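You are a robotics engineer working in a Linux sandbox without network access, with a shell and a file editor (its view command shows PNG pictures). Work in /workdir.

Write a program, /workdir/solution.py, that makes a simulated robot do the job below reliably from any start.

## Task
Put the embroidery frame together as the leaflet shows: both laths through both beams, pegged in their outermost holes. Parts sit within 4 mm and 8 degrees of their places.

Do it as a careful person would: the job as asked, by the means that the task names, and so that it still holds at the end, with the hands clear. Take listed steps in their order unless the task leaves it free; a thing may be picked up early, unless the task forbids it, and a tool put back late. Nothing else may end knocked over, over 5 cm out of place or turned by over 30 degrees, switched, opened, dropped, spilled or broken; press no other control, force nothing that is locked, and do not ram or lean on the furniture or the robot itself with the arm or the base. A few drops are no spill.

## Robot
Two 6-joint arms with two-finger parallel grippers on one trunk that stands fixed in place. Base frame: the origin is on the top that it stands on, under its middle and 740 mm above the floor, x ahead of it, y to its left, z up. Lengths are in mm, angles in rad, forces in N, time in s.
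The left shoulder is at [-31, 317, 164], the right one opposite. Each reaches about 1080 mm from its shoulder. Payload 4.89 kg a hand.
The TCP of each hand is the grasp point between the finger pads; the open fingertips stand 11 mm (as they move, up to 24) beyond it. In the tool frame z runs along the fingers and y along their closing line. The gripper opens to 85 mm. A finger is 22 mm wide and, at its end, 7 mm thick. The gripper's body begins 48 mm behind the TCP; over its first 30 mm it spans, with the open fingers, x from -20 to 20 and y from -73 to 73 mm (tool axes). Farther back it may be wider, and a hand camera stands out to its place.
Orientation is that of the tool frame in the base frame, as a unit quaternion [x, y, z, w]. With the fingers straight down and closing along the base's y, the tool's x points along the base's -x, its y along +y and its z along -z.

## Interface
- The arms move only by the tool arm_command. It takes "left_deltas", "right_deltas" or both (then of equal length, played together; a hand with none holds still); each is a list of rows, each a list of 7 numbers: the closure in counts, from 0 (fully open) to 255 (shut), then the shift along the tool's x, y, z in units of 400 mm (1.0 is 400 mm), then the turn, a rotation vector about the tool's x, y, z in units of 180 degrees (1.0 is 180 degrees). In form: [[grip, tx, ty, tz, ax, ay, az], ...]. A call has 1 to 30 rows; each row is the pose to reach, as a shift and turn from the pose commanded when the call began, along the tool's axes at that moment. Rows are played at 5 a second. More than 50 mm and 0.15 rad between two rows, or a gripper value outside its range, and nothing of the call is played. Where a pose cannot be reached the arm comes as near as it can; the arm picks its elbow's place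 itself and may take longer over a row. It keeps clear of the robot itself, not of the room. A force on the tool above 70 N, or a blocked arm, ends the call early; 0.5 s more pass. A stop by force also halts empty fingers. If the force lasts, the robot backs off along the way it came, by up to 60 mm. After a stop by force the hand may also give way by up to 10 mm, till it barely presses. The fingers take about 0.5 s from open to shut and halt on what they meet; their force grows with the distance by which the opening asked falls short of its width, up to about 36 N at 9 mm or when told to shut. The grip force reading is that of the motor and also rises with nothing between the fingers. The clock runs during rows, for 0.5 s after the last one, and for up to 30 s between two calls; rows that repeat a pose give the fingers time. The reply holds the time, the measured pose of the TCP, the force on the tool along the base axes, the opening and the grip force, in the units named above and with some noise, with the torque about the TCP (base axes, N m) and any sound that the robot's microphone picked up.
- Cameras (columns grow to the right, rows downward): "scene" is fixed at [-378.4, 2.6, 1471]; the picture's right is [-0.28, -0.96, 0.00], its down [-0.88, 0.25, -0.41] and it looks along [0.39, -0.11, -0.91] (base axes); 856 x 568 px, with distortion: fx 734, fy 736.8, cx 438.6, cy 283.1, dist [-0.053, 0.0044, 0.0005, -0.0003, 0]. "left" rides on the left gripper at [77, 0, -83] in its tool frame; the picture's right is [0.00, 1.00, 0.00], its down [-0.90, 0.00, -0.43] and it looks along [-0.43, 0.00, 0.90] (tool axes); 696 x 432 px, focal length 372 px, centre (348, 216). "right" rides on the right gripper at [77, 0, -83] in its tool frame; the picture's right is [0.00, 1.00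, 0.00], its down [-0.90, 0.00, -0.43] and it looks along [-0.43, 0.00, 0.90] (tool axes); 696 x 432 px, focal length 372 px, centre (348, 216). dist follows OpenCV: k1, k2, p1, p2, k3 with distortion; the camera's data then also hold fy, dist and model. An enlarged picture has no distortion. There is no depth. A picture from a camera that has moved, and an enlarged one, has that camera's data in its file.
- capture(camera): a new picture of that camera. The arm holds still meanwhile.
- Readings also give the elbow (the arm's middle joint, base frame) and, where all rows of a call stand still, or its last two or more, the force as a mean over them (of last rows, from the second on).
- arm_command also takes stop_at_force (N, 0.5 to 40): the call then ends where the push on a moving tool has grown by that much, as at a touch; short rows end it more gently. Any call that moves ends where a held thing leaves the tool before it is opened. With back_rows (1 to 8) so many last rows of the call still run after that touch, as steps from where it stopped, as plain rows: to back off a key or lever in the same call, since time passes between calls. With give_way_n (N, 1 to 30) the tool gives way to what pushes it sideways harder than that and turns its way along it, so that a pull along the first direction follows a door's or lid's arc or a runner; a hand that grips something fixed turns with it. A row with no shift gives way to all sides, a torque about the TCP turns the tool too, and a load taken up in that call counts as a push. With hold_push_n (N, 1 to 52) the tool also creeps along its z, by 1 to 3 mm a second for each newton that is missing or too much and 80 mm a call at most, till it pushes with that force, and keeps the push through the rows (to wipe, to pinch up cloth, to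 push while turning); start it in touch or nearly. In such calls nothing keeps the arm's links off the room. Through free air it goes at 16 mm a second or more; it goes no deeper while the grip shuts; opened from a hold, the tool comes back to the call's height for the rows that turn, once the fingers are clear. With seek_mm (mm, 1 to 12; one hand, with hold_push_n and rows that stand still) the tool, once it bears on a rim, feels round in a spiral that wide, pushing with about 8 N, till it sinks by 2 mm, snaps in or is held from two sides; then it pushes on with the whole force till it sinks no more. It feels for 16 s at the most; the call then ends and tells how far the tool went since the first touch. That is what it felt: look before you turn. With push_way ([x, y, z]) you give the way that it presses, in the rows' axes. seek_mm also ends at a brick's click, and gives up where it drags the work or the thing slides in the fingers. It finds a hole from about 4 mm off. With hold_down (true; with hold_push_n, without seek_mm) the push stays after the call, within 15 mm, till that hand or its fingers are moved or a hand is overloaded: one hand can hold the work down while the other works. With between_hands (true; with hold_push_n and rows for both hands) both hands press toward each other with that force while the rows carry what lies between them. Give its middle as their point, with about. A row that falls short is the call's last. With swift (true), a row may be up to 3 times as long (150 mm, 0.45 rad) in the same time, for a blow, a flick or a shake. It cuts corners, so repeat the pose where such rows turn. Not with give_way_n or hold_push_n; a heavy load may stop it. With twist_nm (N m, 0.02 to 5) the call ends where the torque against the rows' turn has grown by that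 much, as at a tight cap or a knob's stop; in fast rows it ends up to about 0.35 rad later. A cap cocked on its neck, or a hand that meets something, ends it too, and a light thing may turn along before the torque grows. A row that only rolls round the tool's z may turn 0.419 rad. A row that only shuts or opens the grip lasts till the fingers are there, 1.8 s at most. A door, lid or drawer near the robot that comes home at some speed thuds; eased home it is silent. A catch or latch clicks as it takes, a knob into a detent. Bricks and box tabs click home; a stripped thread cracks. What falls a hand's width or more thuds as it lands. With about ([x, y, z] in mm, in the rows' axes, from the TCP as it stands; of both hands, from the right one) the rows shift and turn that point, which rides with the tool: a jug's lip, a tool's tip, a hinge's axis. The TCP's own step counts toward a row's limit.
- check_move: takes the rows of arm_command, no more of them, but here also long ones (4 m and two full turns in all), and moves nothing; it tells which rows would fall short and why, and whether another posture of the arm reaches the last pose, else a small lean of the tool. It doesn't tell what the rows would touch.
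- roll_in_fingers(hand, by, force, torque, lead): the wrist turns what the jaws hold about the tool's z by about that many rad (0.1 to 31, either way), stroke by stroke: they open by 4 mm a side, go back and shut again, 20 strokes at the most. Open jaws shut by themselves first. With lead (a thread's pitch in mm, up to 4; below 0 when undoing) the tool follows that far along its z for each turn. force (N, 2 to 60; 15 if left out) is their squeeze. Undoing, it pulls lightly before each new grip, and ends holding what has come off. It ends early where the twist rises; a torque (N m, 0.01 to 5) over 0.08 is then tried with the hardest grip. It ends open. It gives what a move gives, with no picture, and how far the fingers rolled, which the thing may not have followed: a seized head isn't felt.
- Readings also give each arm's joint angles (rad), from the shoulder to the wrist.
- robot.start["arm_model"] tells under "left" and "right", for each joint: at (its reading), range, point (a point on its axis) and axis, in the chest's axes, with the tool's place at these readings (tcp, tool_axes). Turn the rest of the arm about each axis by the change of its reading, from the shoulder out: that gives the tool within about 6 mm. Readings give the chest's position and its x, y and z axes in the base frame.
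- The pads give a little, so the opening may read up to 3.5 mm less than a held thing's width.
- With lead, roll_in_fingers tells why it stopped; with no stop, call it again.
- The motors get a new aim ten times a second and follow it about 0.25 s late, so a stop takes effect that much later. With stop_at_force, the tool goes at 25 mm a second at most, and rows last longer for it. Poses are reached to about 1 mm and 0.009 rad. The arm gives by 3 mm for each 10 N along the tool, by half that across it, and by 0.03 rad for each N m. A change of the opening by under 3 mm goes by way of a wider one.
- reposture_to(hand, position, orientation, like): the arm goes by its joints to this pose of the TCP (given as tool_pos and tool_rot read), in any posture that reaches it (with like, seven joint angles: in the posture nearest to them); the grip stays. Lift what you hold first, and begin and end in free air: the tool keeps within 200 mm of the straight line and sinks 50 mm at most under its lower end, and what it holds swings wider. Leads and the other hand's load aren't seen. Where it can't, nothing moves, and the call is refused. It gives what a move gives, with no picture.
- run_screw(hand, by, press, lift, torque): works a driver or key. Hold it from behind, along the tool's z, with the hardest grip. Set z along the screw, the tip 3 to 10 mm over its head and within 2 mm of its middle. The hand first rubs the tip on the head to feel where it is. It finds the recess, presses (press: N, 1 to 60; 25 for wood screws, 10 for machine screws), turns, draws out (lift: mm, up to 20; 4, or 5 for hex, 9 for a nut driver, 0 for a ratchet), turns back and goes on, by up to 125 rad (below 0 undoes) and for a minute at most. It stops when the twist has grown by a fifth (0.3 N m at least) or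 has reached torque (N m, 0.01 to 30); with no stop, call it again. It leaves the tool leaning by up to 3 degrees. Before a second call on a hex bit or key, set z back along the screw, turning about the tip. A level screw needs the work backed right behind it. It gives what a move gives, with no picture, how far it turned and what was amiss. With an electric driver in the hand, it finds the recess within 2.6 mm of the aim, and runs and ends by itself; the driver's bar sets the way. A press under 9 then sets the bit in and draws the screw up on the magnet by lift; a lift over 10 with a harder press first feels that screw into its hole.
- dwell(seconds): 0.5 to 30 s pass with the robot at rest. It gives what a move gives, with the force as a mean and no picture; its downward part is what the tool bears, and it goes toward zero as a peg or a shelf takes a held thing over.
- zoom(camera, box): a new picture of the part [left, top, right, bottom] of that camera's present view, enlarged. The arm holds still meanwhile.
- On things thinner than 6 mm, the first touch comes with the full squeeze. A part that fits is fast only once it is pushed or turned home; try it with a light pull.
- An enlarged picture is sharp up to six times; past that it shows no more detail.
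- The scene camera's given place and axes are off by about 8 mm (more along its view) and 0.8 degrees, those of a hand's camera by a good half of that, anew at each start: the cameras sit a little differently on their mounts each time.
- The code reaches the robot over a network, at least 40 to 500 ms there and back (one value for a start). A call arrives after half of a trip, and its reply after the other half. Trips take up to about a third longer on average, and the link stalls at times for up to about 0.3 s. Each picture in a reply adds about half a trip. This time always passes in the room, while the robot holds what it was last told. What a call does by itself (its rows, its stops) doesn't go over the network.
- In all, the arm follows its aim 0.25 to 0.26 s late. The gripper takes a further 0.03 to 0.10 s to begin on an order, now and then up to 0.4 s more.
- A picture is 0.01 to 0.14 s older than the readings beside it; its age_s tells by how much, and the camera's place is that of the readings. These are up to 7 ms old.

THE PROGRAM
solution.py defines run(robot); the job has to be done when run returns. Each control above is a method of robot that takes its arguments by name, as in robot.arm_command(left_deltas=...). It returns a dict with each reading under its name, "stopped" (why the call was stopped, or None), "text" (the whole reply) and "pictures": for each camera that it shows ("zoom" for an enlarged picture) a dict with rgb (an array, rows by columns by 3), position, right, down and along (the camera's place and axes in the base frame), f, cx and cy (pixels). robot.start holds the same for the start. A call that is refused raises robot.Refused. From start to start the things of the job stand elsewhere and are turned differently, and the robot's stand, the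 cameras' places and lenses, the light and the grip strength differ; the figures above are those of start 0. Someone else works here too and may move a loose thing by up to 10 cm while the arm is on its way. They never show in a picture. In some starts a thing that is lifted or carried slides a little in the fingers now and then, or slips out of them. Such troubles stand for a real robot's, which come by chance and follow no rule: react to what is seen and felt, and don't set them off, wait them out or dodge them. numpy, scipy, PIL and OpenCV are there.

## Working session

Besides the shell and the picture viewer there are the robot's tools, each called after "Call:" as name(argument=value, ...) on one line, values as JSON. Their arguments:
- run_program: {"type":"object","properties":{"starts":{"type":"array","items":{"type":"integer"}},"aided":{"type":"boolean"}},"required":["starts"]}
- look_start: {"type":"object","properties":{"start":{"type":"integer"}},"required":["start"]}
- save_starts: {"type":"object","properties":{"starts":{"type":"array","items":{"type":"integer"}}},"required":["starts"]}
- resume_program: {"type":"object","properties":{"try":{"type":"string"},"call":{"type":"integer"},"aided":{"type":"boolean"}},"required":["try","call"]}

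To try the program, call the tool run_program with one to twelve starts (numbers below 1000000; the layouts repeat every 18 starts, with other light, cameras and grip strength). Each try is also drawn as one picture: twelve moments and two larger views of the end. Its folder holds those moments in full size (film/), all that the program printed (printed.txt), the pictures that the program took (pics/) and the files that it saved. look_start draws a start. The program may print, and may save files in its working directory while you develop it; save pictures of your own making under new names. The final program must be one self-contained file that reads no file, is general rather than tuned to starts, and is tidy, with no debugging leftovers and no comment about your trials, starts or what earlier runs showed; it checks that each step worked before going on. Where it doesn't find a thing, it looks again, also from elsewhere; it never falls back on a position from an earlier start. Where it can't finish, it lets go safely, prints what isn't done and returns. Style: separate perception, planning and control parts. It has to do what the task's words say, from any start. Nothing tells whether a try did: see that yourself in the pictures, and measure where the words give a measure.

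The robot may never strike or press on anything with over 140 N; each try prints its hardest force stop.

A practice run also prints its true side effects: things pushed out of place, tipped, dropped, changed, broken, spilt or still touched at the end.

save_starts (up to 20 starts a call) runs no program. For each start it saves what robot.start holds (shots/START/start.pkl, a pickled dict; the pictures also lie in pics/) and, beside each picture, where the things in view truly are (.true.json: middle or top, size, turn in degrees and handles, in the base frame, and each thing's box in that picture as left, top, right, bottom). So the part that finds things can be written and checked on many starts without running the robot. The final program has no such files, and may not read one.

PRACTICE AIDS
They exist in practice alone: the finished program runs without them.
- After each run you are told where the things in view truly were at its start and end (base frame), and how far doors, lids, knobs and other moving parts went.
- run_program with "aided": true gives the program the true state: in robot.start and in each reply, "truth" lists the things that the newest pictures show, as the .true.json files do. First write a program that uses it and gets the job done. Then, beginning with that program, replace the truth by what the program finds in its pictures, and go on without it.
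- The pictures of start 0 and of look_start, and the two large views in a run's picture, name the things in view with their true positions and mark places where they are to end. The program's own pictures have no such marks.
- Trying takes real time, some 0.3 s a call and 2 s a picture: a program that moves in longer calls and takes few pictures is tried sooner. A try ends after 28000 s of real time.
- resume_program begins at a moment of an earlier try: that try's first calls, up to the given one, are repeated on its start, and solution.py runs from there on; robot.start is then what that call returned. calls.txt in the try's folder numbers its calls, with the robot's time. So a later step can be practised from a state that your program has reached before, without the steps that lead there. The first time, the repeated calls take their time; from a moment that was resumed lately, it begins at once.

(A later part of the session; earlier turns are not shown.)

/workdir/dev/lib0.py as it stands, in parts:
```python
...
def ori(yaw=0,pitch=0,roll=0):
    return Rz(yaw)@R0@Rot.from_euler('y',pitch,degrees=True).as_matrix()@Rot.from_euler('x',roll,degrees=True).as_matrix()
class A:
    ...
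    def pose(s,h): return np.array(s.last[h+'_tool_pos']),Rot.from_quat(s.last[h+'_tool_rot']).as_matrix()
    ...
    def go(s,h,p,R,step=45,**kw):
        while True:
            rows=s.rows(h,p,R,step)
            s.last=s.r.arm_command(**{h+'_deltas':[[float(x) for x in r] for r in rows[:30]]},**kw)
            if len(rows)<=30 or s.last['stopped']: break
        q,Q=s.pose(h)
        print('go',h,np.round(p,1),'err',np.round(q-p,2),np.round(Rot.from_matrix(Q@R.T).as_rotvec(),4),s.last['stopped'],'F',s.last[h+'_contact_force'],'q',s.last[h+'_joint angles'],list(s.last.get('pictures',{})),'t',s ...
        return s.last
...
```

View /tmp/a.png

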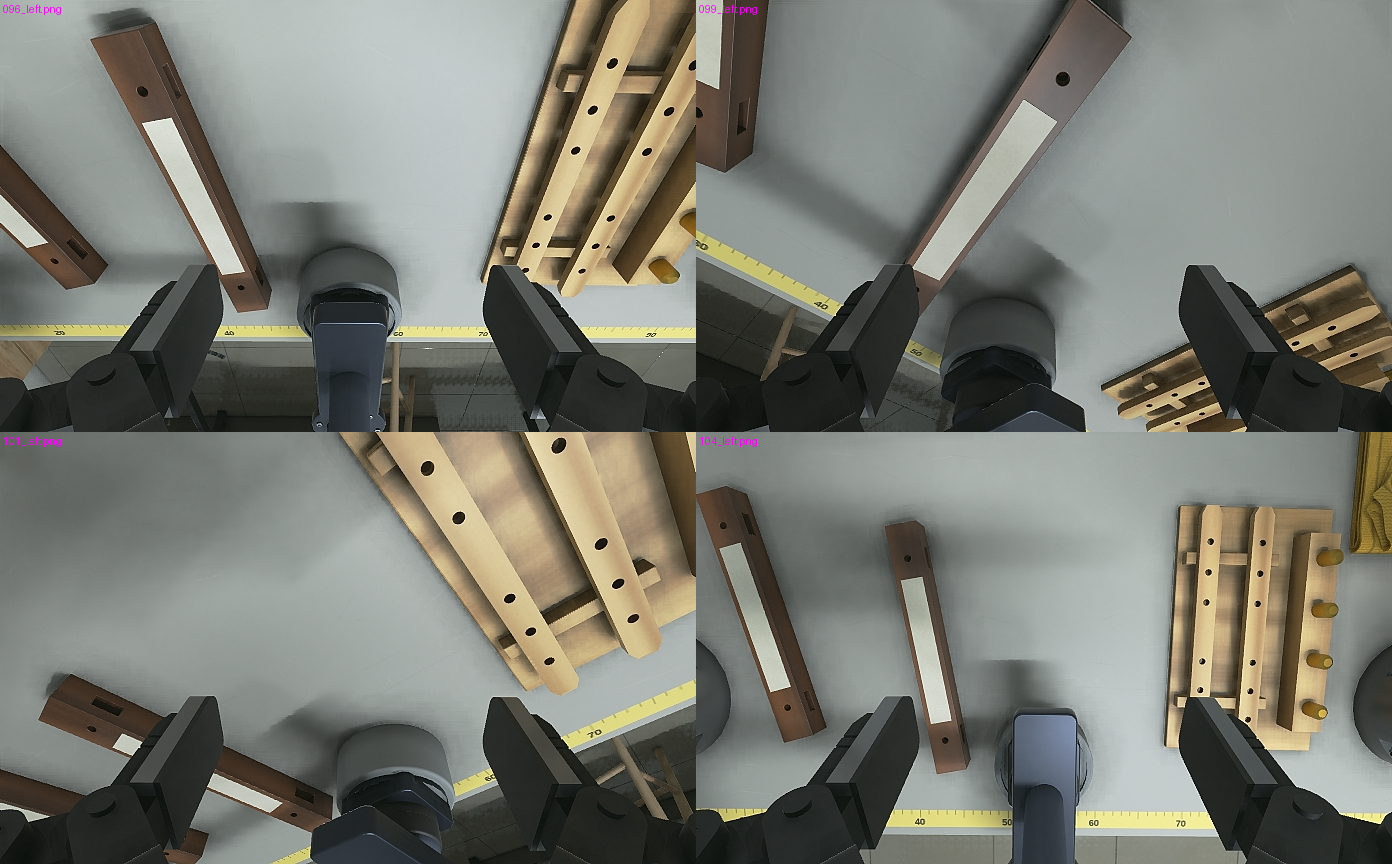

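```bash
cd /workdir; cat dev/lib0.py > solution.py; cat >> solution.py <<'E'
def run(robot):
    a=A(robot); shots=[]
    def cap(h):
        r=robot.capture(camera=h); shots.append((h,r['pictures'][h],a.last[h+'_tool_pos'],a.last[h+'_tool_rot'],r['truth']))
    p=a.pose('left')[0]; a.go('left',[p[0],p[1],350],ori(0))
    p=a.pose('right')[0]; a.go('right',[p[0],p[1],350],ori(0))
    a.go('right',[300,-700,350],ori(0))
    a.go('right',[60,-820,350],ori(0))
    a.go('left',[220,80,330],ori(-90))
    a.go('left',[200,60,330],ori(-180,5)); cap('left')
    a.go('left',[150,130,220],ori(-90,35)); cap('left')
    a.go('left',[150,-180,200],ori(-90,15)); cap('left')
    a.go('left',[190,20,260],ori(0,25)); cap('left')
    a.go('left',[120,120,350],ori(-90))
    a.go('left',[-60,140,350],ori(-90))
    a.go('left',[-300,250,350],ori(-90))
    a.go('right',[300,-700,350],ori(0))
    a.go('right',[400,-420,350],ori(45))
    a.go('right',[280,-150,350],ori(90))
    a.go('right',[200,60,330],ori(180,5)); cap('right')
    a.go('right',[130,220,220],ori(90,20)); cap('right')
    a.go('right',[180,100,220],ori(0,25)); cap('right')
    a.go('right',[200,-120,200],ori(90,45)); cap('right')
    pickle.dump(shots,open('survey.pkl','wb'))
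E
```

```text
(no output)
```

Call:
run_program(starts=[0,3], aided=true)

```text
start 0: the program ran to its end; ended at 48 s after 27 calls; force stops 0; side effects: none; picture: runs/007_start0/film.png
truly, at the start (base frame, mm): frame beam middle [139.0, 130.0, 13.0], turned -72.0 degrees; frame beam middle [66.0, 288.0, 13.0], turned -81.0 degrees; frame lath middle [108.0, -160.0, 24.0], turned -90.0 degrees; frame lath middle [108.0, -212.0, 24.0], turned -90.0 degrees; brass peg middle [33.0, -270.0, 32.0], turned 90.0 degrees; brass peg middle [83.0, -270.0, 32.0], turned 90.0 degrees; brass peg middle [133.0, -270.0, 32.0], turned 90.0 degrees; brass peg middle [183.0, -270.0, 32.0], turned 90.0 degrees; frame leaflet middle [403.0, -11.0, 133.0], turned -83.0 degrees; yellow t-shirt middle [322.0, -444.0, 9.0], its own corners (two of the hem, then the upper outer ends) [[388.0, -323.0, 2.0], [381.0, -325.0, 16.0], [459.0, -425.0, 9.0], [468.0, -435.0, 10.0]], the middle of its top edge [226.0, -347.0, 23.0], 32% lying open
truly, at the end (base frame, mm): frame beam middle [139.0, 130.0, 13.0], turned -72.0 degrees; frame beam middle [66.0, 288.0, 13.0], turned -81.0 degrees; frame lath middle [108.0, -160.0, 24.0], turned -90.0 degrees; frame lath middle [108.0, -212.0, 24.0], turned -90.0 degrees; brass peg middle [33.0, -270.0, 32.0], turned 90.0 degrees; brass peg middle [83.0, -270.0, 32.0], turned 90.0 degrees; brass peg middle [133.0, -270.0, 32.0], turned 90.0 degrees; brass peg middle [183.0, -270.0, 32.0], turned 90.0 degrees; lath board middle [108.0, -215.0, 17.0], turned -90.0 degrees; frame leaflet middle [403.0, -11.0, 133.0], turned -83.0 degrees; yellow t-shirt middle [322.0, -444.0, 9.0], its own corners (two of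 the hem, then the upper outer ends) [[388.0, -323.0, 2.0], [381.0, -325.0, 16.0], [459.0, -425.0, 9.0], [468.0, -435.0, 10.0]], the middle of its top edge [226.0, -347.0, 23.0], 32% lying open
227] [] t 3.4
go right [  60 -820  350] err [-2.   0.3  0.5] [0.002 0.004 0.002] None F [-0.8, 0.0, 0.4] q [-1.915, -0.272, 0.0, 1.794, 1.522, 1.574, -1.916] [] t 5.5
go left [220  80 330] err [-0.6 -0.9 -0.1] [ 0.0014 -0.0042 -0.0014] None F [-0.2, 0.5, -0.1] q [0.771, -0.337, 0.0, 1.89, 1.555, 1.574, -0.801] [] t 8.5
go left [200  60 330] err [ 0.1 -0.7  0.5] [-0.0039  0.0072 -0.0022] None F [0.5, -0.1, -0.4] q [0.887, -0.328, 0.0, 1.897, 1.623, 1.632, -2.257] [] t 11.6
go left [150 130 220] err [0.8 0.  1.4] [-0.0018 -0.0048  0.0059] None F [-0.5, 1.0, -0.9] q [1.052, -0.101, 0.0, 1.97, 1.325, 1.859, -0.431] [] t 14.9
go left [ 150 -180  200] err [ 0.1  0.7 -4.9] [ 0.0048  0.0004 -0.0028] None F [-0.4, -0.2, 0.3] q [1.234, 0.435, 0.0, 1.384, 1.566, 1.66, -0.328] [] t 17.4
go left [190  20 260] err [-1.2  2.1  2.9] [-0.0011  0.0032  0.0043] None F [0.1, -0.3, -0.2] q [0.747, -0.094, 0.0, 1.852, 1.426, 1.276, 0.7] [] t 20.7
go left [120 120 350] err [ 0.2 -2.5 -2.3] [ 0.0014 -0.0042 -0.0057] None F [-1.5, 0.2, 0.1] q [0.929, -0.517, 0.0, 1.943, 1.428, 1.574, -0.648] [] t 24.0
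go left [-60 140 350] err [ 0.5 -0.4  2.7] [-0.0014 -0.0042 -0.0028] None F [0.0, 0.1, -0.5] q [1.522, -0.525, 0.0, 1.936, 1.412, 1.576, -0.051] [] t 25.6
go left [-300  250  350] err [-1.5  0.7  1.7] [-0.0042  0.0014 -0.    ] None F [-0.9, 0.0, -0.2] q [2.363, -0.276, 0.0, 1.794, 1.522, 1.573, 0.791] [] t 27.5
go right [ 300 -700  350] err [-5.2 -2.9 -1.6] [ 0.    -0.002  0.   ] None F [-0.4, 0.3, 0.4] q [-1.253, -0.358, 0.0, 1.857, 1.499, 1.569, -1.253] [] t 30.1
go right [ 400 -420  350] err [ 8.2  2.3 -3.4] [-0.0018 -0.0008 -0.004 ] None F [0.3, -0.8, 0.9] q [-0.386, -0.408, 0.0, 1.892, 1.484, 1.574, -1.168] [] t 32.9
go right [ 280 -150  350] err [-4.7 -3.   5.8] [-0.0028  0.0028  0.0028] None F [0.4, 0.6, 0.2] q [0.492, -0.417, 0.0, 1.871, 1.45, 1.573, -1.08] [] t 35.0
go right [200  60 330] err [ 2.3  1.4 -1.1] [ 0.002  -0.0008  0.0001] None F [-0.3, 0.6, 0.3] q [1.051, -0.033, 0.0, 1.663, 1.677, 1.646, -2.093] [] t 38.1
go right [130 220 220] err [-2.  -0.4  0.2] [ 0.0009 -0.0011  0.0016] None F [-0.3, -0.3, 0.4] q [1.292, 0.567, 0.0, 1.11, 1.342, 1.667, -0.264] [] t 41.4
go right [180 100 220] err [ 0.8 -0.6 -0.9] [-0.0013  0.0012 -0.0059] None F [0.7, -0.7, -0.6] q [0.925, 0.185, 0.0, 1.686, 1.599, 1.225, 0.883] [] t 44.7
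go right [ 200 -120  200] err [0.6 0.6 1.7] [-0.0014  0.      0.    ] None F [-0.3, 0.5, 0.0] q [1.005, 0.082, 0.0, 1.881, 1.264, 1.96, -0.422] [] t 48.0

start 3: the program ran to its end; ended at 58 s after 27 calls; force stops 0; side effects: none; picture: runs/007_start3/film.png
truly, at the start (base frame, mm): frame beam middle [96.0, 140.0, 13.0], turned -68.0 degrees; frame beam middle [62.0, 275.0, 13.0], turned -72.0 degrees; frame lath middle [109.0, -160.0, 24.0], turned -91.0 degrees; frame lath middle [108.0, -212.0, 24.0], turned -91.0 degrees; brass peg middle [32.0, -269.0, 32.0], turned 89.0 degrees; brass peg middle [82.0, -269.0, 32.0], turned 89.0 degrees; brass peg middle [132.0, -270.0, 32.0], turned 89.0 degrees; brass peg middle [182.0, -271.0, 32.0], turned 89.0 degrees; frame leaflet middle [429.0, 2.0, 133.0], turned -87.0 degrees; yellow t-shirt middle [322.0, -444.0, 9.0], its own corners (two of the hem, then the upper outer ends) [[388.0, -323.0, 2.0], [381.0, -325.0, 16.0], [459.0, -425.0, 9.0], [468.0, -435.0, 10.0]], the middle of its top edge [226.0, -347.0, 23.0], 32% lying open; lath board middle [108.0, -215.0, 17.0], turned -91.0 degrees
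truly, at the end (base frame, mm): frame beam middle [96.0, 140.0, 13.0], turned -68.0 degrees; frame beam middle [62.0, 275.0, 13.0], turned -72.0 degrees; frame lath middle [109.0, -160.0, 24.0], turned -91.0 degrees; frame lath middle [108.0, -212.0, 24.0], turned -91.0 degrees; brass peg middle [32.0, -269.0, 32.0], turned 89.0 degrees; brass peg middle [82.0, -269.0, 32.0], turned 89.0 degrees; brass peg middle [132.0, -270.0, 32.0], turned 89.0 degrees; brass peg middle [182.0, -271.0, 32.0], turned 89.0 degrees; lath board middle [108.0, -215.0, 17.0], turned -91.0 degrees; frame leaflet middle [429.0, 2.0, 133.0], turned -87.0 degrees; yellow t-shirt middle [322.0, -444.0, 9.0], its own corners (two of the hem, then the upper outer ends) [[388.0, -323.0, 2.0], [381.0, -325.0, 16.0], [459.0, -425.0, 9.0], [468.0, -435.0, 10.0]], the middle of its top edge [226.0, -347.0, 23.0], 32% lying open
1.239] [] t 4.1
go right [  60 -820  350] err [0.9 0.6 2.2] [0.002 0.004 0.002] None F [0.7, -0.4, 0.2] q [-1.908, -0.272, 0.0, 1.789, 1.515, 1.574, -1.909] [] t 7.0
go left [220  80 330] err [ 0.5 -1.3 -0.2] [ 0.      0.     -0.0057] None F [-0.2, -0.8, 0.0] q [0.768, -0.333, 0.0, 1.888, 1.555, 1.571, -0.808] [] t 10.4
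go left [200  60 330] err [ 0.2  1.  -0.1] [-0.0022 -0.0008  0.0039] None F [-0.3, -0.1, -0.2] q [0.888, -0.332, 0.0, 1.904, 1.628, 1.637, -2.251] [] t 13.7
go left [150 130 220] err [-0.1 -0.3  0.9] [ 0.0009 -0.0021  0.0067] None F [-0.3, -0.1, 0.6] q [1.052, -0.099, 0.0, 1.969, 1.323, 1.857, -0.429] [] t 17.7
go left [ 150 -180  200] err [-2.8 -0.2 -0.1] [ 0.0062 -0.0007 -0.0058] None F [0.3, -0.4, 0.2] q [1.239, 0.435, 0.0, 1.372, 1.552, 1.658, -0.326] [] t 20.7
go left [190  20 260] err [ 1.8  0.8 -1.3] [-0.0074  0.0071  0.0037] None F [-0.2, -0.3, -0.2] q [0.742, -0.087, 0.0, 1.857, 1.44, 1.271, 0.693] [] t 24.6
go left [120 120 350] err [-0.6  0.2 -0.1] [ 0.     -0.0085 -0.0071] None F [0.6, 0.1, -0.6] q [0.927, -0.525, 0.0, 1.943, 1.422, 1.576, -0.651] [] t 28.6
go left [-60 140 350] err [-0.7 -0.9 -0.1] [ 0.0014 -0.0014  0.0028] None F [0.4, 0.4, -0.2] q [1.525, -0.522, 0.0, 1.939, 1.415, 1.574, -0.042] [] t 30.7
go left [-300  250  350] err [-0.3 -0.5  1.7] [ 0.0014 -0.0014  0.0028] None F [-0.7, -0.2, -0.5] q [2.358, -0.274, 0.0, 1.792, 1.515, 1.573, 0.791] [] t 32.9
go right [ 300 -700  350] err [-0.1 -1.1 -0.6] [0.    0.002 0.   ] None F [-1.1, 0.2, 0.7] q [-1.234, -0.353, 0.0, 1.85, 1.499, 1.573, -1.234] [] t 35.8
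go right [ 400 -420  350] err [ 0.1 -1.5  0.4] [-0.0094  0.0069 -0.0077] None F [-0.1, -1.0, 0.0] q [-0.401, -0.426, 0.0, 1.892, 1.463, 1.581, -1.18] [] t 38.1
go right [ 280 -150  350] err [0.4 0.2 0.3] [ 0.0057 -0.0085  0.0028] None F [0.0, 0.5, -0.9] q [0.49, -0.414, 0.0, 1.887, 1.484, 1.571, -1.082] [] t 41.2
go right [200  60 330] err [-0.5  0.4 -0.1] [-0.0021  0.0032  0.0019] None F [-0.5, 0.0, -0.3] q [1.054, -0.033, 0.0, 1.66, 1.667, 1.644, -2.091] [] t 44.6
go right [130 220 220] err [-0.5  1.   0.7] [-0.0019 -0.0016 -0.0011] None F [-0.3, -0.1, 0.2] q [1.29, 0.574, 0.0, 1.1, 1.335, 1.667, -0.262] [] t 48.5
go right [180 100 220] err [ 0.8 -0.3 -1.7] [0.0082 0.0032 0.0002] None F [0.2, -0.2, 0.0] q [0.923, 0.183, 0.0, 1.691, 1.606, 1.22, 0.873] [] t 52.5
go right [ 200 -120  200] err [-0.5  0.3  1.6] [-0.0077  0.      0.    ] None F [-0.4, -0.4, 0.0] q [1.009, 0.087, 0.0, 1.88, 1.257, 1.96, -0.417] [] t 56.6
```

```bash
cd /workdir; ls; ls runs; ls runs/007_start0 runs/007_start0/pics; cat solution.py; cat dev/lib0.py; cat dev/mont.py
```

```text
dev
pics
runs
shots
solution.py
start0
summ.py
002_start2
003_start2
004_start2
005_start2
006_start2
007_start0
007_start3
runs/007_start0:
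calls.txt
film
film.png
pics
printed.txt
solution.py
survey.pkl

runs/007_start0/pics:
000_left.json
000_left.png
000_right.json
000_right.png
000_scene.json
000_scene.png
009_left.json
009_left.png
011_left.json
011_left.png
014_left.json
014_left.png
016_left.json
016_left.png
027_right.json
027_right.png
029_right.json
029_right.png
032_right.json
032_right.png
034_right.json
034_right.png
import numpy as np, pickle, time
from scipy.spatial.transform import Rotation as Rot
R0=np.diag([-1.,1,-1])
def Rz(a): return Rot.from_euler('z',a,degrees=True).as_matrix()
def ori(yaw=0,pitch=0,roll=0):
    return Rz(yaw)@R0@Rot.from_euler('y',pitch,degrees=True).as_matrix()@Rot.from_euler('x',roll,degrees=True).as_matrix()
class A:
    def __init__(s,robot):
        s.r=robot; s.last=robot.start; s.grip={'left':0,'right':0}
    def pose(s,h): return np.array(s.last[h+'_tool_pos']),Rot.from_quat(s.last[h+'_tool_rot']).as_matrix()
    def rows(s,h,p,R,step=45,astep=.14,n=None):
        p0,Ra=s.pose(h); d=Ra.T@(np.array(p,float)-p0); w=Rot.from_matrix(Ra.T@R).as_rotvec()
        n=n or max(1,int(np.ceil(max(np.linalg.norm(d)/step,np.linalg.norm(w)/astep))))
        return [[s.grip[h],*(d*k/n/400),*(w*k/n/np.pi)] for k in range(1,n+1)]
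    def go(s,h,p,R,step=45,**kw):
        while True:
            rows=s.rows(h,p,R,step)
            s.last=s.r.arm_command(**{h+'_deltas':[[float(x) for x in r] for r in rows[:30]]},**kw)
            if len(rows)<=30 or s.last['stopped']: break
        q,Q=s.pose(h)
        print('go',h,np.round(p,1),'err',np.round(q-p,2),np.round(Rot.from_matrix(Q@R.T).as_rotvec(),4),s.last['stopped'],'F',s.last[h+'_contact_force'],'q',s.last[h+'_joint angles'],list(s.last.get('pictures',{})),'t',s.last['t'])
        return s.last
    def check(s,h,p,R):
        try: return s.r.check_move(**{h+'_deltas':[[float(x) for x in r] for r in s.rows(h,p,R,n=1)]})['text']
        except s.r.Refused as e: return 'REFUSED '+str(e)
def run(robot):
    a=A(robot); shots=[]
    def cap(h):
        r=robot.capture(camera=h); shots.append((h,r['pictures'][h],a.last[h+'_tool_pos'],a.last[h+'_tool_rot'],r['truth']))
    p=a.pose('left')[0]; a.go('left',[p[0],p[1],350],ori(0))
    p=a.pose('right')[0]; a.go('right',[p[0],p[1],350],ori(0))
    a.go('right',[300,-700,350],ori(0))
    a.go('right',[60,-820,350],ori(0))
    a.go('left',[220,80,330],ori(-90))
    a.go('left',[200,60,330],ori(-180,5)); cap('left')
    a.go('left',[150,130,220],ori(-90,35)); cap('left')
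    a.go('left',[150,-180,200],ori(-90,15)); cap('left')
    a.go('left',[190,20,260],ori(0,25)); cap('left')
    a.go('left',[120,120,350],ori(-90))
    a.go('left',[-60,140,350],ori(-90))
    a.go('left',[-300,250,350],ori(-90))
    a.go('right',[300,-700,350],ori(0))
    a.go('right',[400,-420,350],ori(45))
    a.go('right',[280,-150,350],ori(90))
    a.go('right',[200,60,330],ori(180,5)); cap('right')
    a.go('right',[130,220,220],ori(90,20)); cap('right')
    a.go('right',[180,100,220],ori(0,25)); cap('right')
    a.go('right',[200,-120,200],ori(90,45)); cap('right')
    pickle.dump(shots,open('survey.pkl','wb'))
import numpy as np, pickle, time
from scipy.spatial.transform import Rotation as Rot
R0=np.diag([-1.,1,-1])
def Rz(a): return Rot.from_euler('z',a,degrees=True).as_matrix()
def ori(yaw=0,pitch=0,roll=0):
    return Rz(yaw)@R0@Rot.from_euler('y',pitch,degrees=True).as_matrix()@Rot.from_euler('x',roll,degrees=True).as_matrix()
class A:
    def __init__(s,robot):
        s.r=robot; s.last=robot.start; s.grip={'left':0,'right':0}
    def pose(s,h): return np.array(s.last[h+'_tool_pos']),Rot.from_quat(s.last[h+'_tool_rot']).as_matrix()
    def rows(s,h,p,R,step=45,astep=.14,n=None):
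        p0,Ra=s.pose(h); d=Ra.T@(np.array(p,float)-p0); w=Rot.from_matrix(Ra.T@R).as_rotvec()
        n=n or max(1,int(np.ceil(max(np.linalg.norm(d)/step,np.linalg.norm(w)/astep))))
        return [[s.grip[h],*(d*k/n/400),*(w*k/n/np.pi)] for k in range(1,n+1)]
    def go(s,h,p,R,step=45,**kw):
        while True:
            rows=s.rows(h,p,R,step)
            s.last=s.r.arm_command(**{h+'_deltas':[[float(x) for x in r] for r in rows[:30]]},**kw)
            if len(rows)<=30 or s.last['stopped']: break
        q,Q=s.pose(h)
        print('go',h,np.round(p,1),'err',np.round(q-p,2),np.round(Rot.from_matrix(Q@R.T).as_rotvec(),4),s.last['stopped'],'F',s.last[h+'_contact_force'],'q',s.last[h+'_joint angles'],list(s.last.get('pictures',{})),'t',s.last['t'])
        return s.last
    def check(s,h,p,R):
        try: return s.r.check_move(**{h+'_deltas':[[float(x) for x in r] for r in s.rows(h,p,R,n=1)]})['text']
        except s.r.Refused as e: return 'REFUSED '+str(e)
import sys
from PIL import Image, ImageDraw
out=sys.argv[1]; cols=int(sys.argv[2]); fs=sys.argv[3:]
ims=[Image.open(f).convert('RGB') for f in fs]
w=max(i.width for i in ims); h=max(i.height for i in ims)
M=Image.new('RGB',(w*cols,h*((len(ims)+cols-1)//cols)))
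for k,(i,f) in enumerate(zip(ims,fs)):
    ImageDraw.Draw(i).text((3,3),f.split('/')[-1],fill=(255,0,255))
    M.paste(i,((k%cols)*w,(k//cols)*h))
if M.width>1900: M=M.resize((1900,M.height*1900//M.width))
M.save(out)
```

```bash
cd /workdir; python3 dev/mont.py dev/m1.png 2 runs/007_start0/pics/0{09,11,14,16}_left.png runs/007_start0/pics/0{27,29,32,34}_right.png; python3 dev/mont.py dev/m2.png 2 runs/007_start3/pics/0{09,11,14,16}_left.png runs/007_start3/pics/0{27,29,32,34}_right.png; ls start0/pics
```

```text
000_left.json
000_left.png
000_right.json
000_right.png
000_scene.json
000_scene.pngTraceback (most recent call last):
  File "/workdir/dev/mont.py", line 4, in <module>
    ims=[Image.open(f).convert('RGB') for f in fs]
         ~~~~~~~~~~^^^
    fp = builtins.open(filename, "rb")
FileNotFoundError: [Errno 2] No such file or directory: 'runs/007_start3/pics/029_right.png'
```

View /workdir/dev/m1.png

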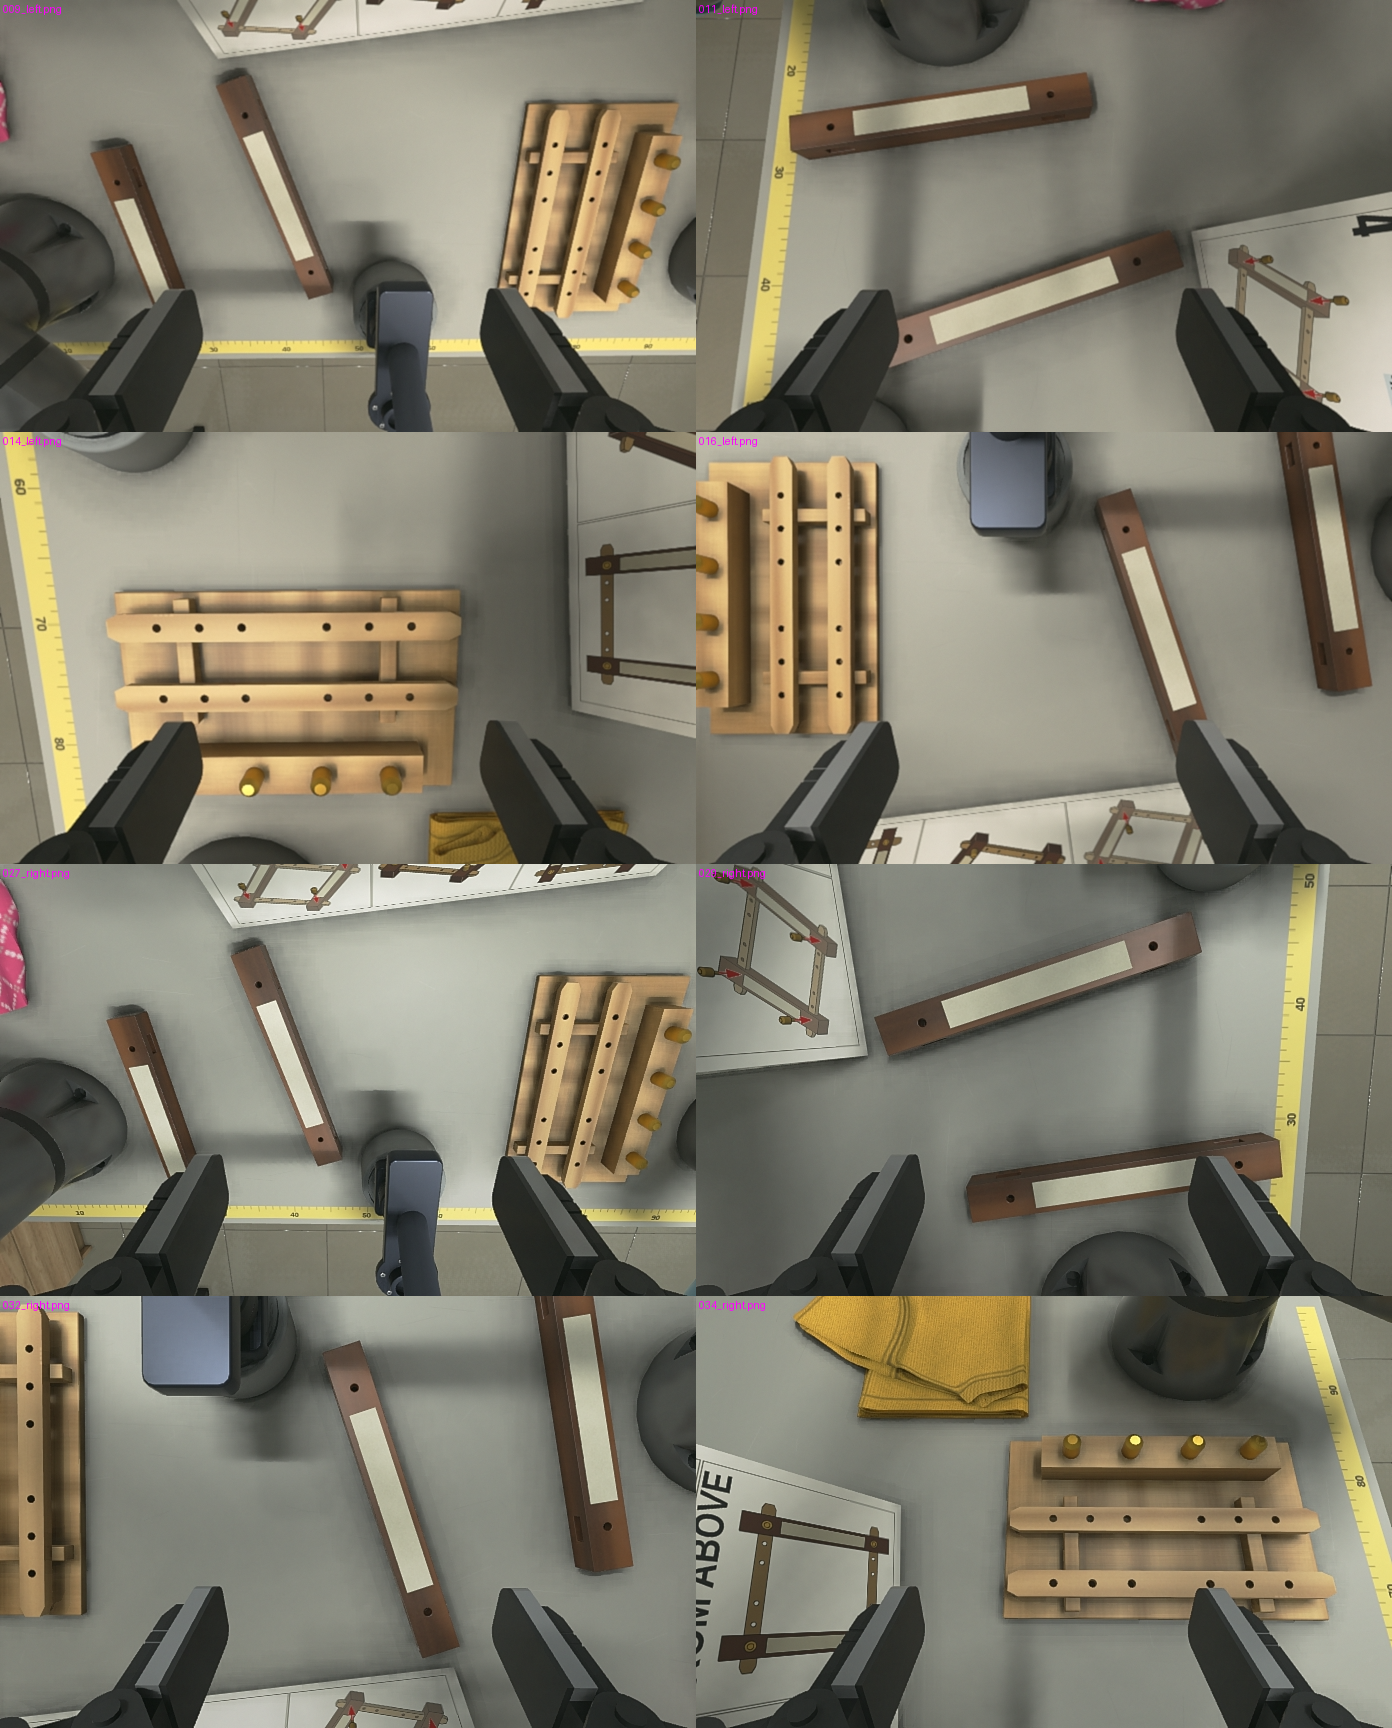

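View /workdir/start0/pics/000_scene.png

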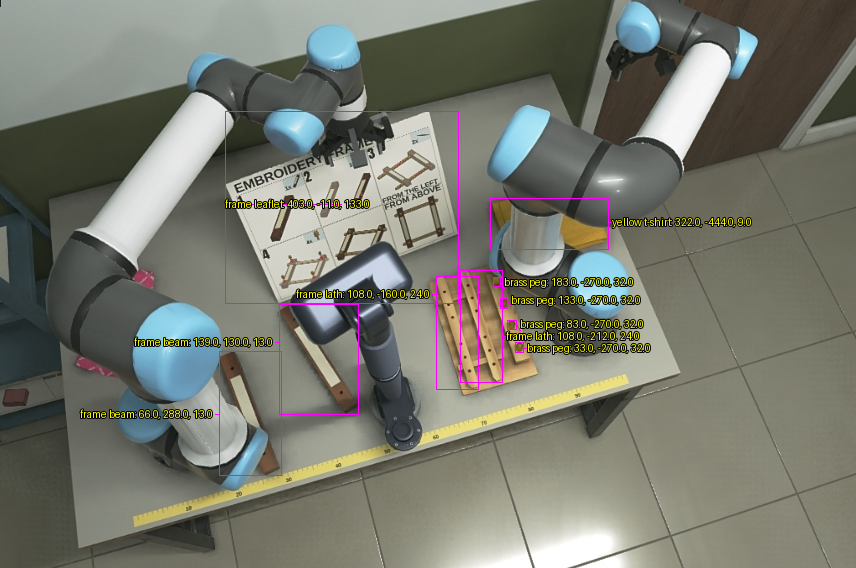

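```bash
cd /workdir; ls shots/0 shots/0/pics; cat shots/0/pics/000_scene.true.json | head -c 1500; echo; python3 - <<'E'
import json,glob
for s in range(18):
    T=[]
    for f in glob.glob(f'shots/{s}/pics/*.true.json'):
        j=json.load(open(f)); j=j if isinstance(j,list) else j.get('things',j)
        for t in j:
            if 'leaflet' in t['name']: T.append(t)
    print(s,{k:v for k,v in T[0].items() if k not in('box','name')} if T else None)
E
```

```text
shots/0:
pics
start.pkl

shots/0/pics:
000_left.json
000_left.png
000_left.true.json
000_right.json
000_right.png
000_right.true.json
000_scene.json
000_scene.png
000_scene.true.json
{"time_s": 0.0, "things": [{"name": "frame beam", "centre": [139.0, 130.0, 13.0], "size": [32.0, 260.0, 26.0], "yaw": -72.0, "tilt": 0, "foot_top_z": [0.0, 26.0], "box": [279, 304, 358, 414]}, {"name": "frame beam", "centre": [66.0, 288.0, 13.0], "size": [32.0, 260.0, 26.0], "yaw": -81.0, "tilt": 0, "foot_top_z": [0.0, 26.0], "box": [219, 351, 281, 475]}, {"name": "frame lath", "centre": [108.0, -160.0, 24.0], "size": [20.0, 250.0, 8.0], "yaw": -90.0, "tilt": 0, "foot_top_z": [20.0, 28.0], "box": [436, 276, 478, 389]}, {"name": "frame lath", "centre": [108.0, -212.0, 24.0], "size": [20.0, 250.0, 8.0], "yaw": -90.0, "tilt": 0, "foot_top_z": [20.0, 28.0], "box": [460, 270, 502, 382]}, {"name": "brass peg", "centre": [33.0, -270.0, 32.0], "size": [15.0, 15.0, 43.0], "yaw": 90.0, "tilt": 0, "foot_top_z": [10.0, 53.0], "box": [515, 342, 523, 352]}, {"name": "brass peg", "centre": [83.0, -270.0, 32.0], "size": [15.0, 15.0, 43.0], "yaw": 90.0, "tilt": 0, "foot_top_z": [10.0, 53.0], "box": [507, 320, 516, 329]}, {"name": "brass peg", "centre": [133.0, -270.0, 32.0], "size": [15.0, 15.0, 43.0], "yaw": 90.0, "tilt": 0, "foot_top_z": [10.0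, 53.0], "box": [500, 298, 507, 308]}, {"name": "brass peg", "centre": [183.0, -270.0, 32.0], "size": [15.0, 15.0, 43.0], "yaw": 90.0, "tilt": 0, "foot_top_z": [10.0, 53.0], "box": [493, 277, 500, 286]}, {"name": "frame leaflet", "centre": [403.0, -11.0, 133.0], "size": [420.0, 193.0, 265.0], "yaw": -83.0, "tilt": 0, "foot_top_z": [0.0, 265.0], "box": 
0 {'centre': [403.0, -11.0, 133.0], 'size': [420.0, 193.0, 265.0], 'yaw': -83.0, 'tilt': 0, 'foot_top_z': [0.0, 265.0]}
1 {'centre': [410.0, 156.0, 133.0], 'size': [420.0, 193.0, 265.0], 'yaw': -98.0, 'tilt': 0, 'foot_top_z': [0.0, 265.0]}
2 {'centre': [459.0, 84.0, 133.0], 'size': [420.0, 193.0, 265.0], 'yaw': -85.0, 'tilt': 0, 'foot_top_z': [0.0, 265.0]}
3 {'centre': [429.0, 2.0, 133.0], 'size': [420.0, 193.0, 265.0], 'yaw': -87.0, 'tilt': 0, 'foot_top_z': [0.0, 265.0]}
4 {'centre': [443.0, 65.0, 133.0], 'size': [420.0, 193.0, 265.0], 'yaw': -72.0, 'tilt': 0, 'foot_top_z': [0.0, 265.0]}
5 {'centre': [416.0, 44.0, 133.0], 'size': [420.0, 193.0, 265.0], 'yaw': -79.0, 'tilt': 0, 'foot_top_z': [0.0, 265.0]}
6 {'centre': [479.0, 122.0, 133.0], 'size': [420.0, 193.0, 265.0], 'yaw': -103.0, 'tilt': 0, 'foot_top_z': [0.0, 265.0]}
7 {'centre': [389.0, -23.0, 133.0], 'size': [420.0, 193.0, 265.0], 'yaw': -90.0, 'tilt': 0, 'foot_top_z': [0.0, 265.0]}
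8 {'centre': [470.0, 152.0, 133.0], 'size': [420.0, 193.0, 265.0], 'yaw': -96.0, 'tilt': 0, 'foot_top_z': [0.0, 265.0]}
9 {'centre': [408.0, 32.0, 133.0], 'size': [420.0, 193.0, 265.0], 'yaw': -90.0, 'tilt': 0, 'foot_top_z': [0.0, 265.0]}
10 {'centre': [409.0, 105.0, 133.0], 'size': [420.0, 193.0, 265.0], 'yaw': -89.0, 'tilt': 0, 'foot_top_z': [0.0, 265.0]}
11 {'centre': [394.0, 62.0, 133.0], 'size': [420.0, 193.0, 265.0], 'yaw': -98.0, 'tilt': 0, 'foot_top_z': [0.0, 265.0]}
12 {'centre': [416.0, 102.0, 133.0], 'size': [420.0, 193.0, 265.0], 'yaw': -103.0, 'tilt': 0, 'foot_top_z': [0.0, 265.0]}
13 {'centre': [429.0, 145.0, 133.0], 'size': [420.0, 193.0, 265.0], 'yaw': -92.0, 'tilt': 0, 'foot_top_z': [0.0, 265.0]}
14 {'centre': [429.0, 34.0, 133.0], 'size': [420.0, 193.0, 265.0], 'yaw': -100.0, 'tilt': 0, 'foot_top_z': [0.0, 265.0]}
15 {'centre': [413.0, 82.0, 133.0], 'size': [420.0, 193.0, 265.0], 'yaw': -90.0, 'tilt': 0, 'foot_top_z': [0.0, 265.0]}
16 {'centre': [457.0, 65.0, 133.0], 'size': [420.0, 193.0, 265.0], 'yaw': -80.0, 'tilt': 0, 'foot_top_z': [0.0, 265.0]}
17 {'centre': [463.0, 96.0, 133.0], 'size': [420.0, 193.0, 265.0], 'yaw': -108.0, 'tilt': 0, 'foot_top_z': [0.0, 265.0]}
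```

```bash
cd /workdir; cat > dev/map.py <<'E'
import json,glob,numpy as np,cv2
S=1.6
im=np.full((int(800*S),int(1100*S),3),255,np.uint8)
def P(x,y): return (int((550-y)*S),int((650-x)*S))
def rect(c,size,yaw,col):
    a=np.radians(yaw); u=np.array([np.cos(a),np.sin(a)]); v=np.array([-u[1],u[0]])
    pts=[np.array(c[:2])+i*u*size[0]/2+j*v*size[1]/2 for i,j in((1,1),(1,-1),(-1,-1),(-1,1))]
    cv2.polylines(im,[np.array([P(*p) for p in pts])],True,col,1)
for x in range(-100,601,50):
    cv2.line(im,P(x,550),P(x,-550),(235,235,235)); cv2.putText(im,str(x),P(x,548),0,.5,(0,0,0))
for y in range(-500,501,50):
    cv2.line(im,P(650,y),P(-150,y),(235,235,235)); cv2.putText(im,str(y),P(-140,y),0,.5,(0,0,0))
for s in range(18):
    seen=set()
    for f in glob.glob(f'shots/{s}/pics/*.true.json'):
        for t in json.load(open(f))['things']:
            col={'frame beam':(40,40,160),'frame lath':(0,160,220),'frame leaflet':(160,0,0)}.get(t['name'],(0,160,0))
            rect(t['centre'],t['size'],t['yaw'],col)
cv2.circle(im,P(0,0),int(47*S),(0,0,0),2)
for y in(420,-420):
    cv2.circle(im,P(60,y),int(75*S),(0,0,0),2);cv2.circle(im,P(60,y),int(245*S),(150,150,150),1)
cv2.line(im,P(-95,550),P(-95,-550),(0,0,0),2)
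cv2.imwrite('dev/map.png',im)
E
python3 dev/map.py
```

```text
Traceback (most recent call last):
  File "/workdir/dev/map.py", line 18, in <module>
    rect(t['centre'],t['size'],t['yaw'],col)
                     ~^^^^^^^^
KeyError: 'size'
```

View /workdir/dev/map.png

```text
The path /workdir/dev/map.png does not exist. Please provide a valid path.
```

```bash
cd /workdir; sed -i "s/            rect(t\['centre'\]/            if 'size' not in t or 'yaw' not in t: print(s,t); continue\n            rect(t['centre']/" dev/map.py; python3 dev/map.py | cut -c1-200 | head -8
```

```text
0 {'name': 'yellow t-shirt', 'centre': [322.0, -444.0, 9.0], 'corners': [[222.0, -323.0, 2.0], [225.0, -542.0, 11.0], [424.0, -528.0, 6.0], [388.0, -323.0, 2.0]], 'top_z': 26.0, 'own_corners': [[388.0
0 {'name': 'yellow t-shirt', 'centre': [322.0, -444.0, 9.0], 'corners': [[222.0, -323.0, 2.0], [225.0, -542.0, 11.0], [424.0, -528.0, 6.0], [388.0, -323.0, 2.0]], 'top_z': 26.0, 'own_corners': [[388.0
0 {'name': 'yellow t-shirt', 'centre': [322.0, -444.0, 9.0], 'corners': [[222.0, -323.0, 2.0], [225.0, -542.0, 11.0], [424.0, -528.0, 6.0], [388.0, -323.0, 2.0]], 'top_z': 26.0, 'own_corners': [[388.0
1 {'name': 'yellow t-shirt', 'centre': [322.0, -444.0, 9.0], 'corners': [[222.0, -323.0, 2.0], [225.0, -541.0, 11.0], [424.0, -528.0, 6.0], [388.0, -323.0, 2.0]], 'top_z': 26.0, 'own_corners': [[388.0
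1 {'name': 'yellow t-shirt', 'centre': [322.0, -444.0, 9.0], 'corners': [[222.0, -323.0, 2.0], [225.0, -541.0, 11.0], [424.0, -528.0, 6.0], [388.0, -323.0, 2.0]], 'top_z': 26.0, 'own_corners': [[388.0
1 {'name': 'yellow t-shirt', 'centre': [322.0, -444.0, 9.0], 'corners': [[222.0, -323.0, 2.0], [225.0, -541.0, 11.0], [424.0, -528.0, 6.0], [388.0, -323.0, 2.0]], 'top_z': 26.0, 'own_corners': [[388.0
2 {'name': 'yellow t-shirt', 'centre': [322.0, -444.0, 9.0], 'corners': [[222.0, -323.0, 2.0], [225.0, -541.0, 11.0], [424.0, -528.0, 6.0], [388.0, -323.0, 2.0]], 'top_z': 26.0, 'own_corners': [[388.0
2 {'name': 'yellow t-shirt', 'centre': [322.0, -444.0, 9.0], 'corners': [[222.0, -323.0, 2.0], [225.0, -541.0, 11.0], [424.0, -528.0, 6.0], [388.0, -323.0, 2.0]], 'top_z': 26.0, 'own_corners': [[388.0
```

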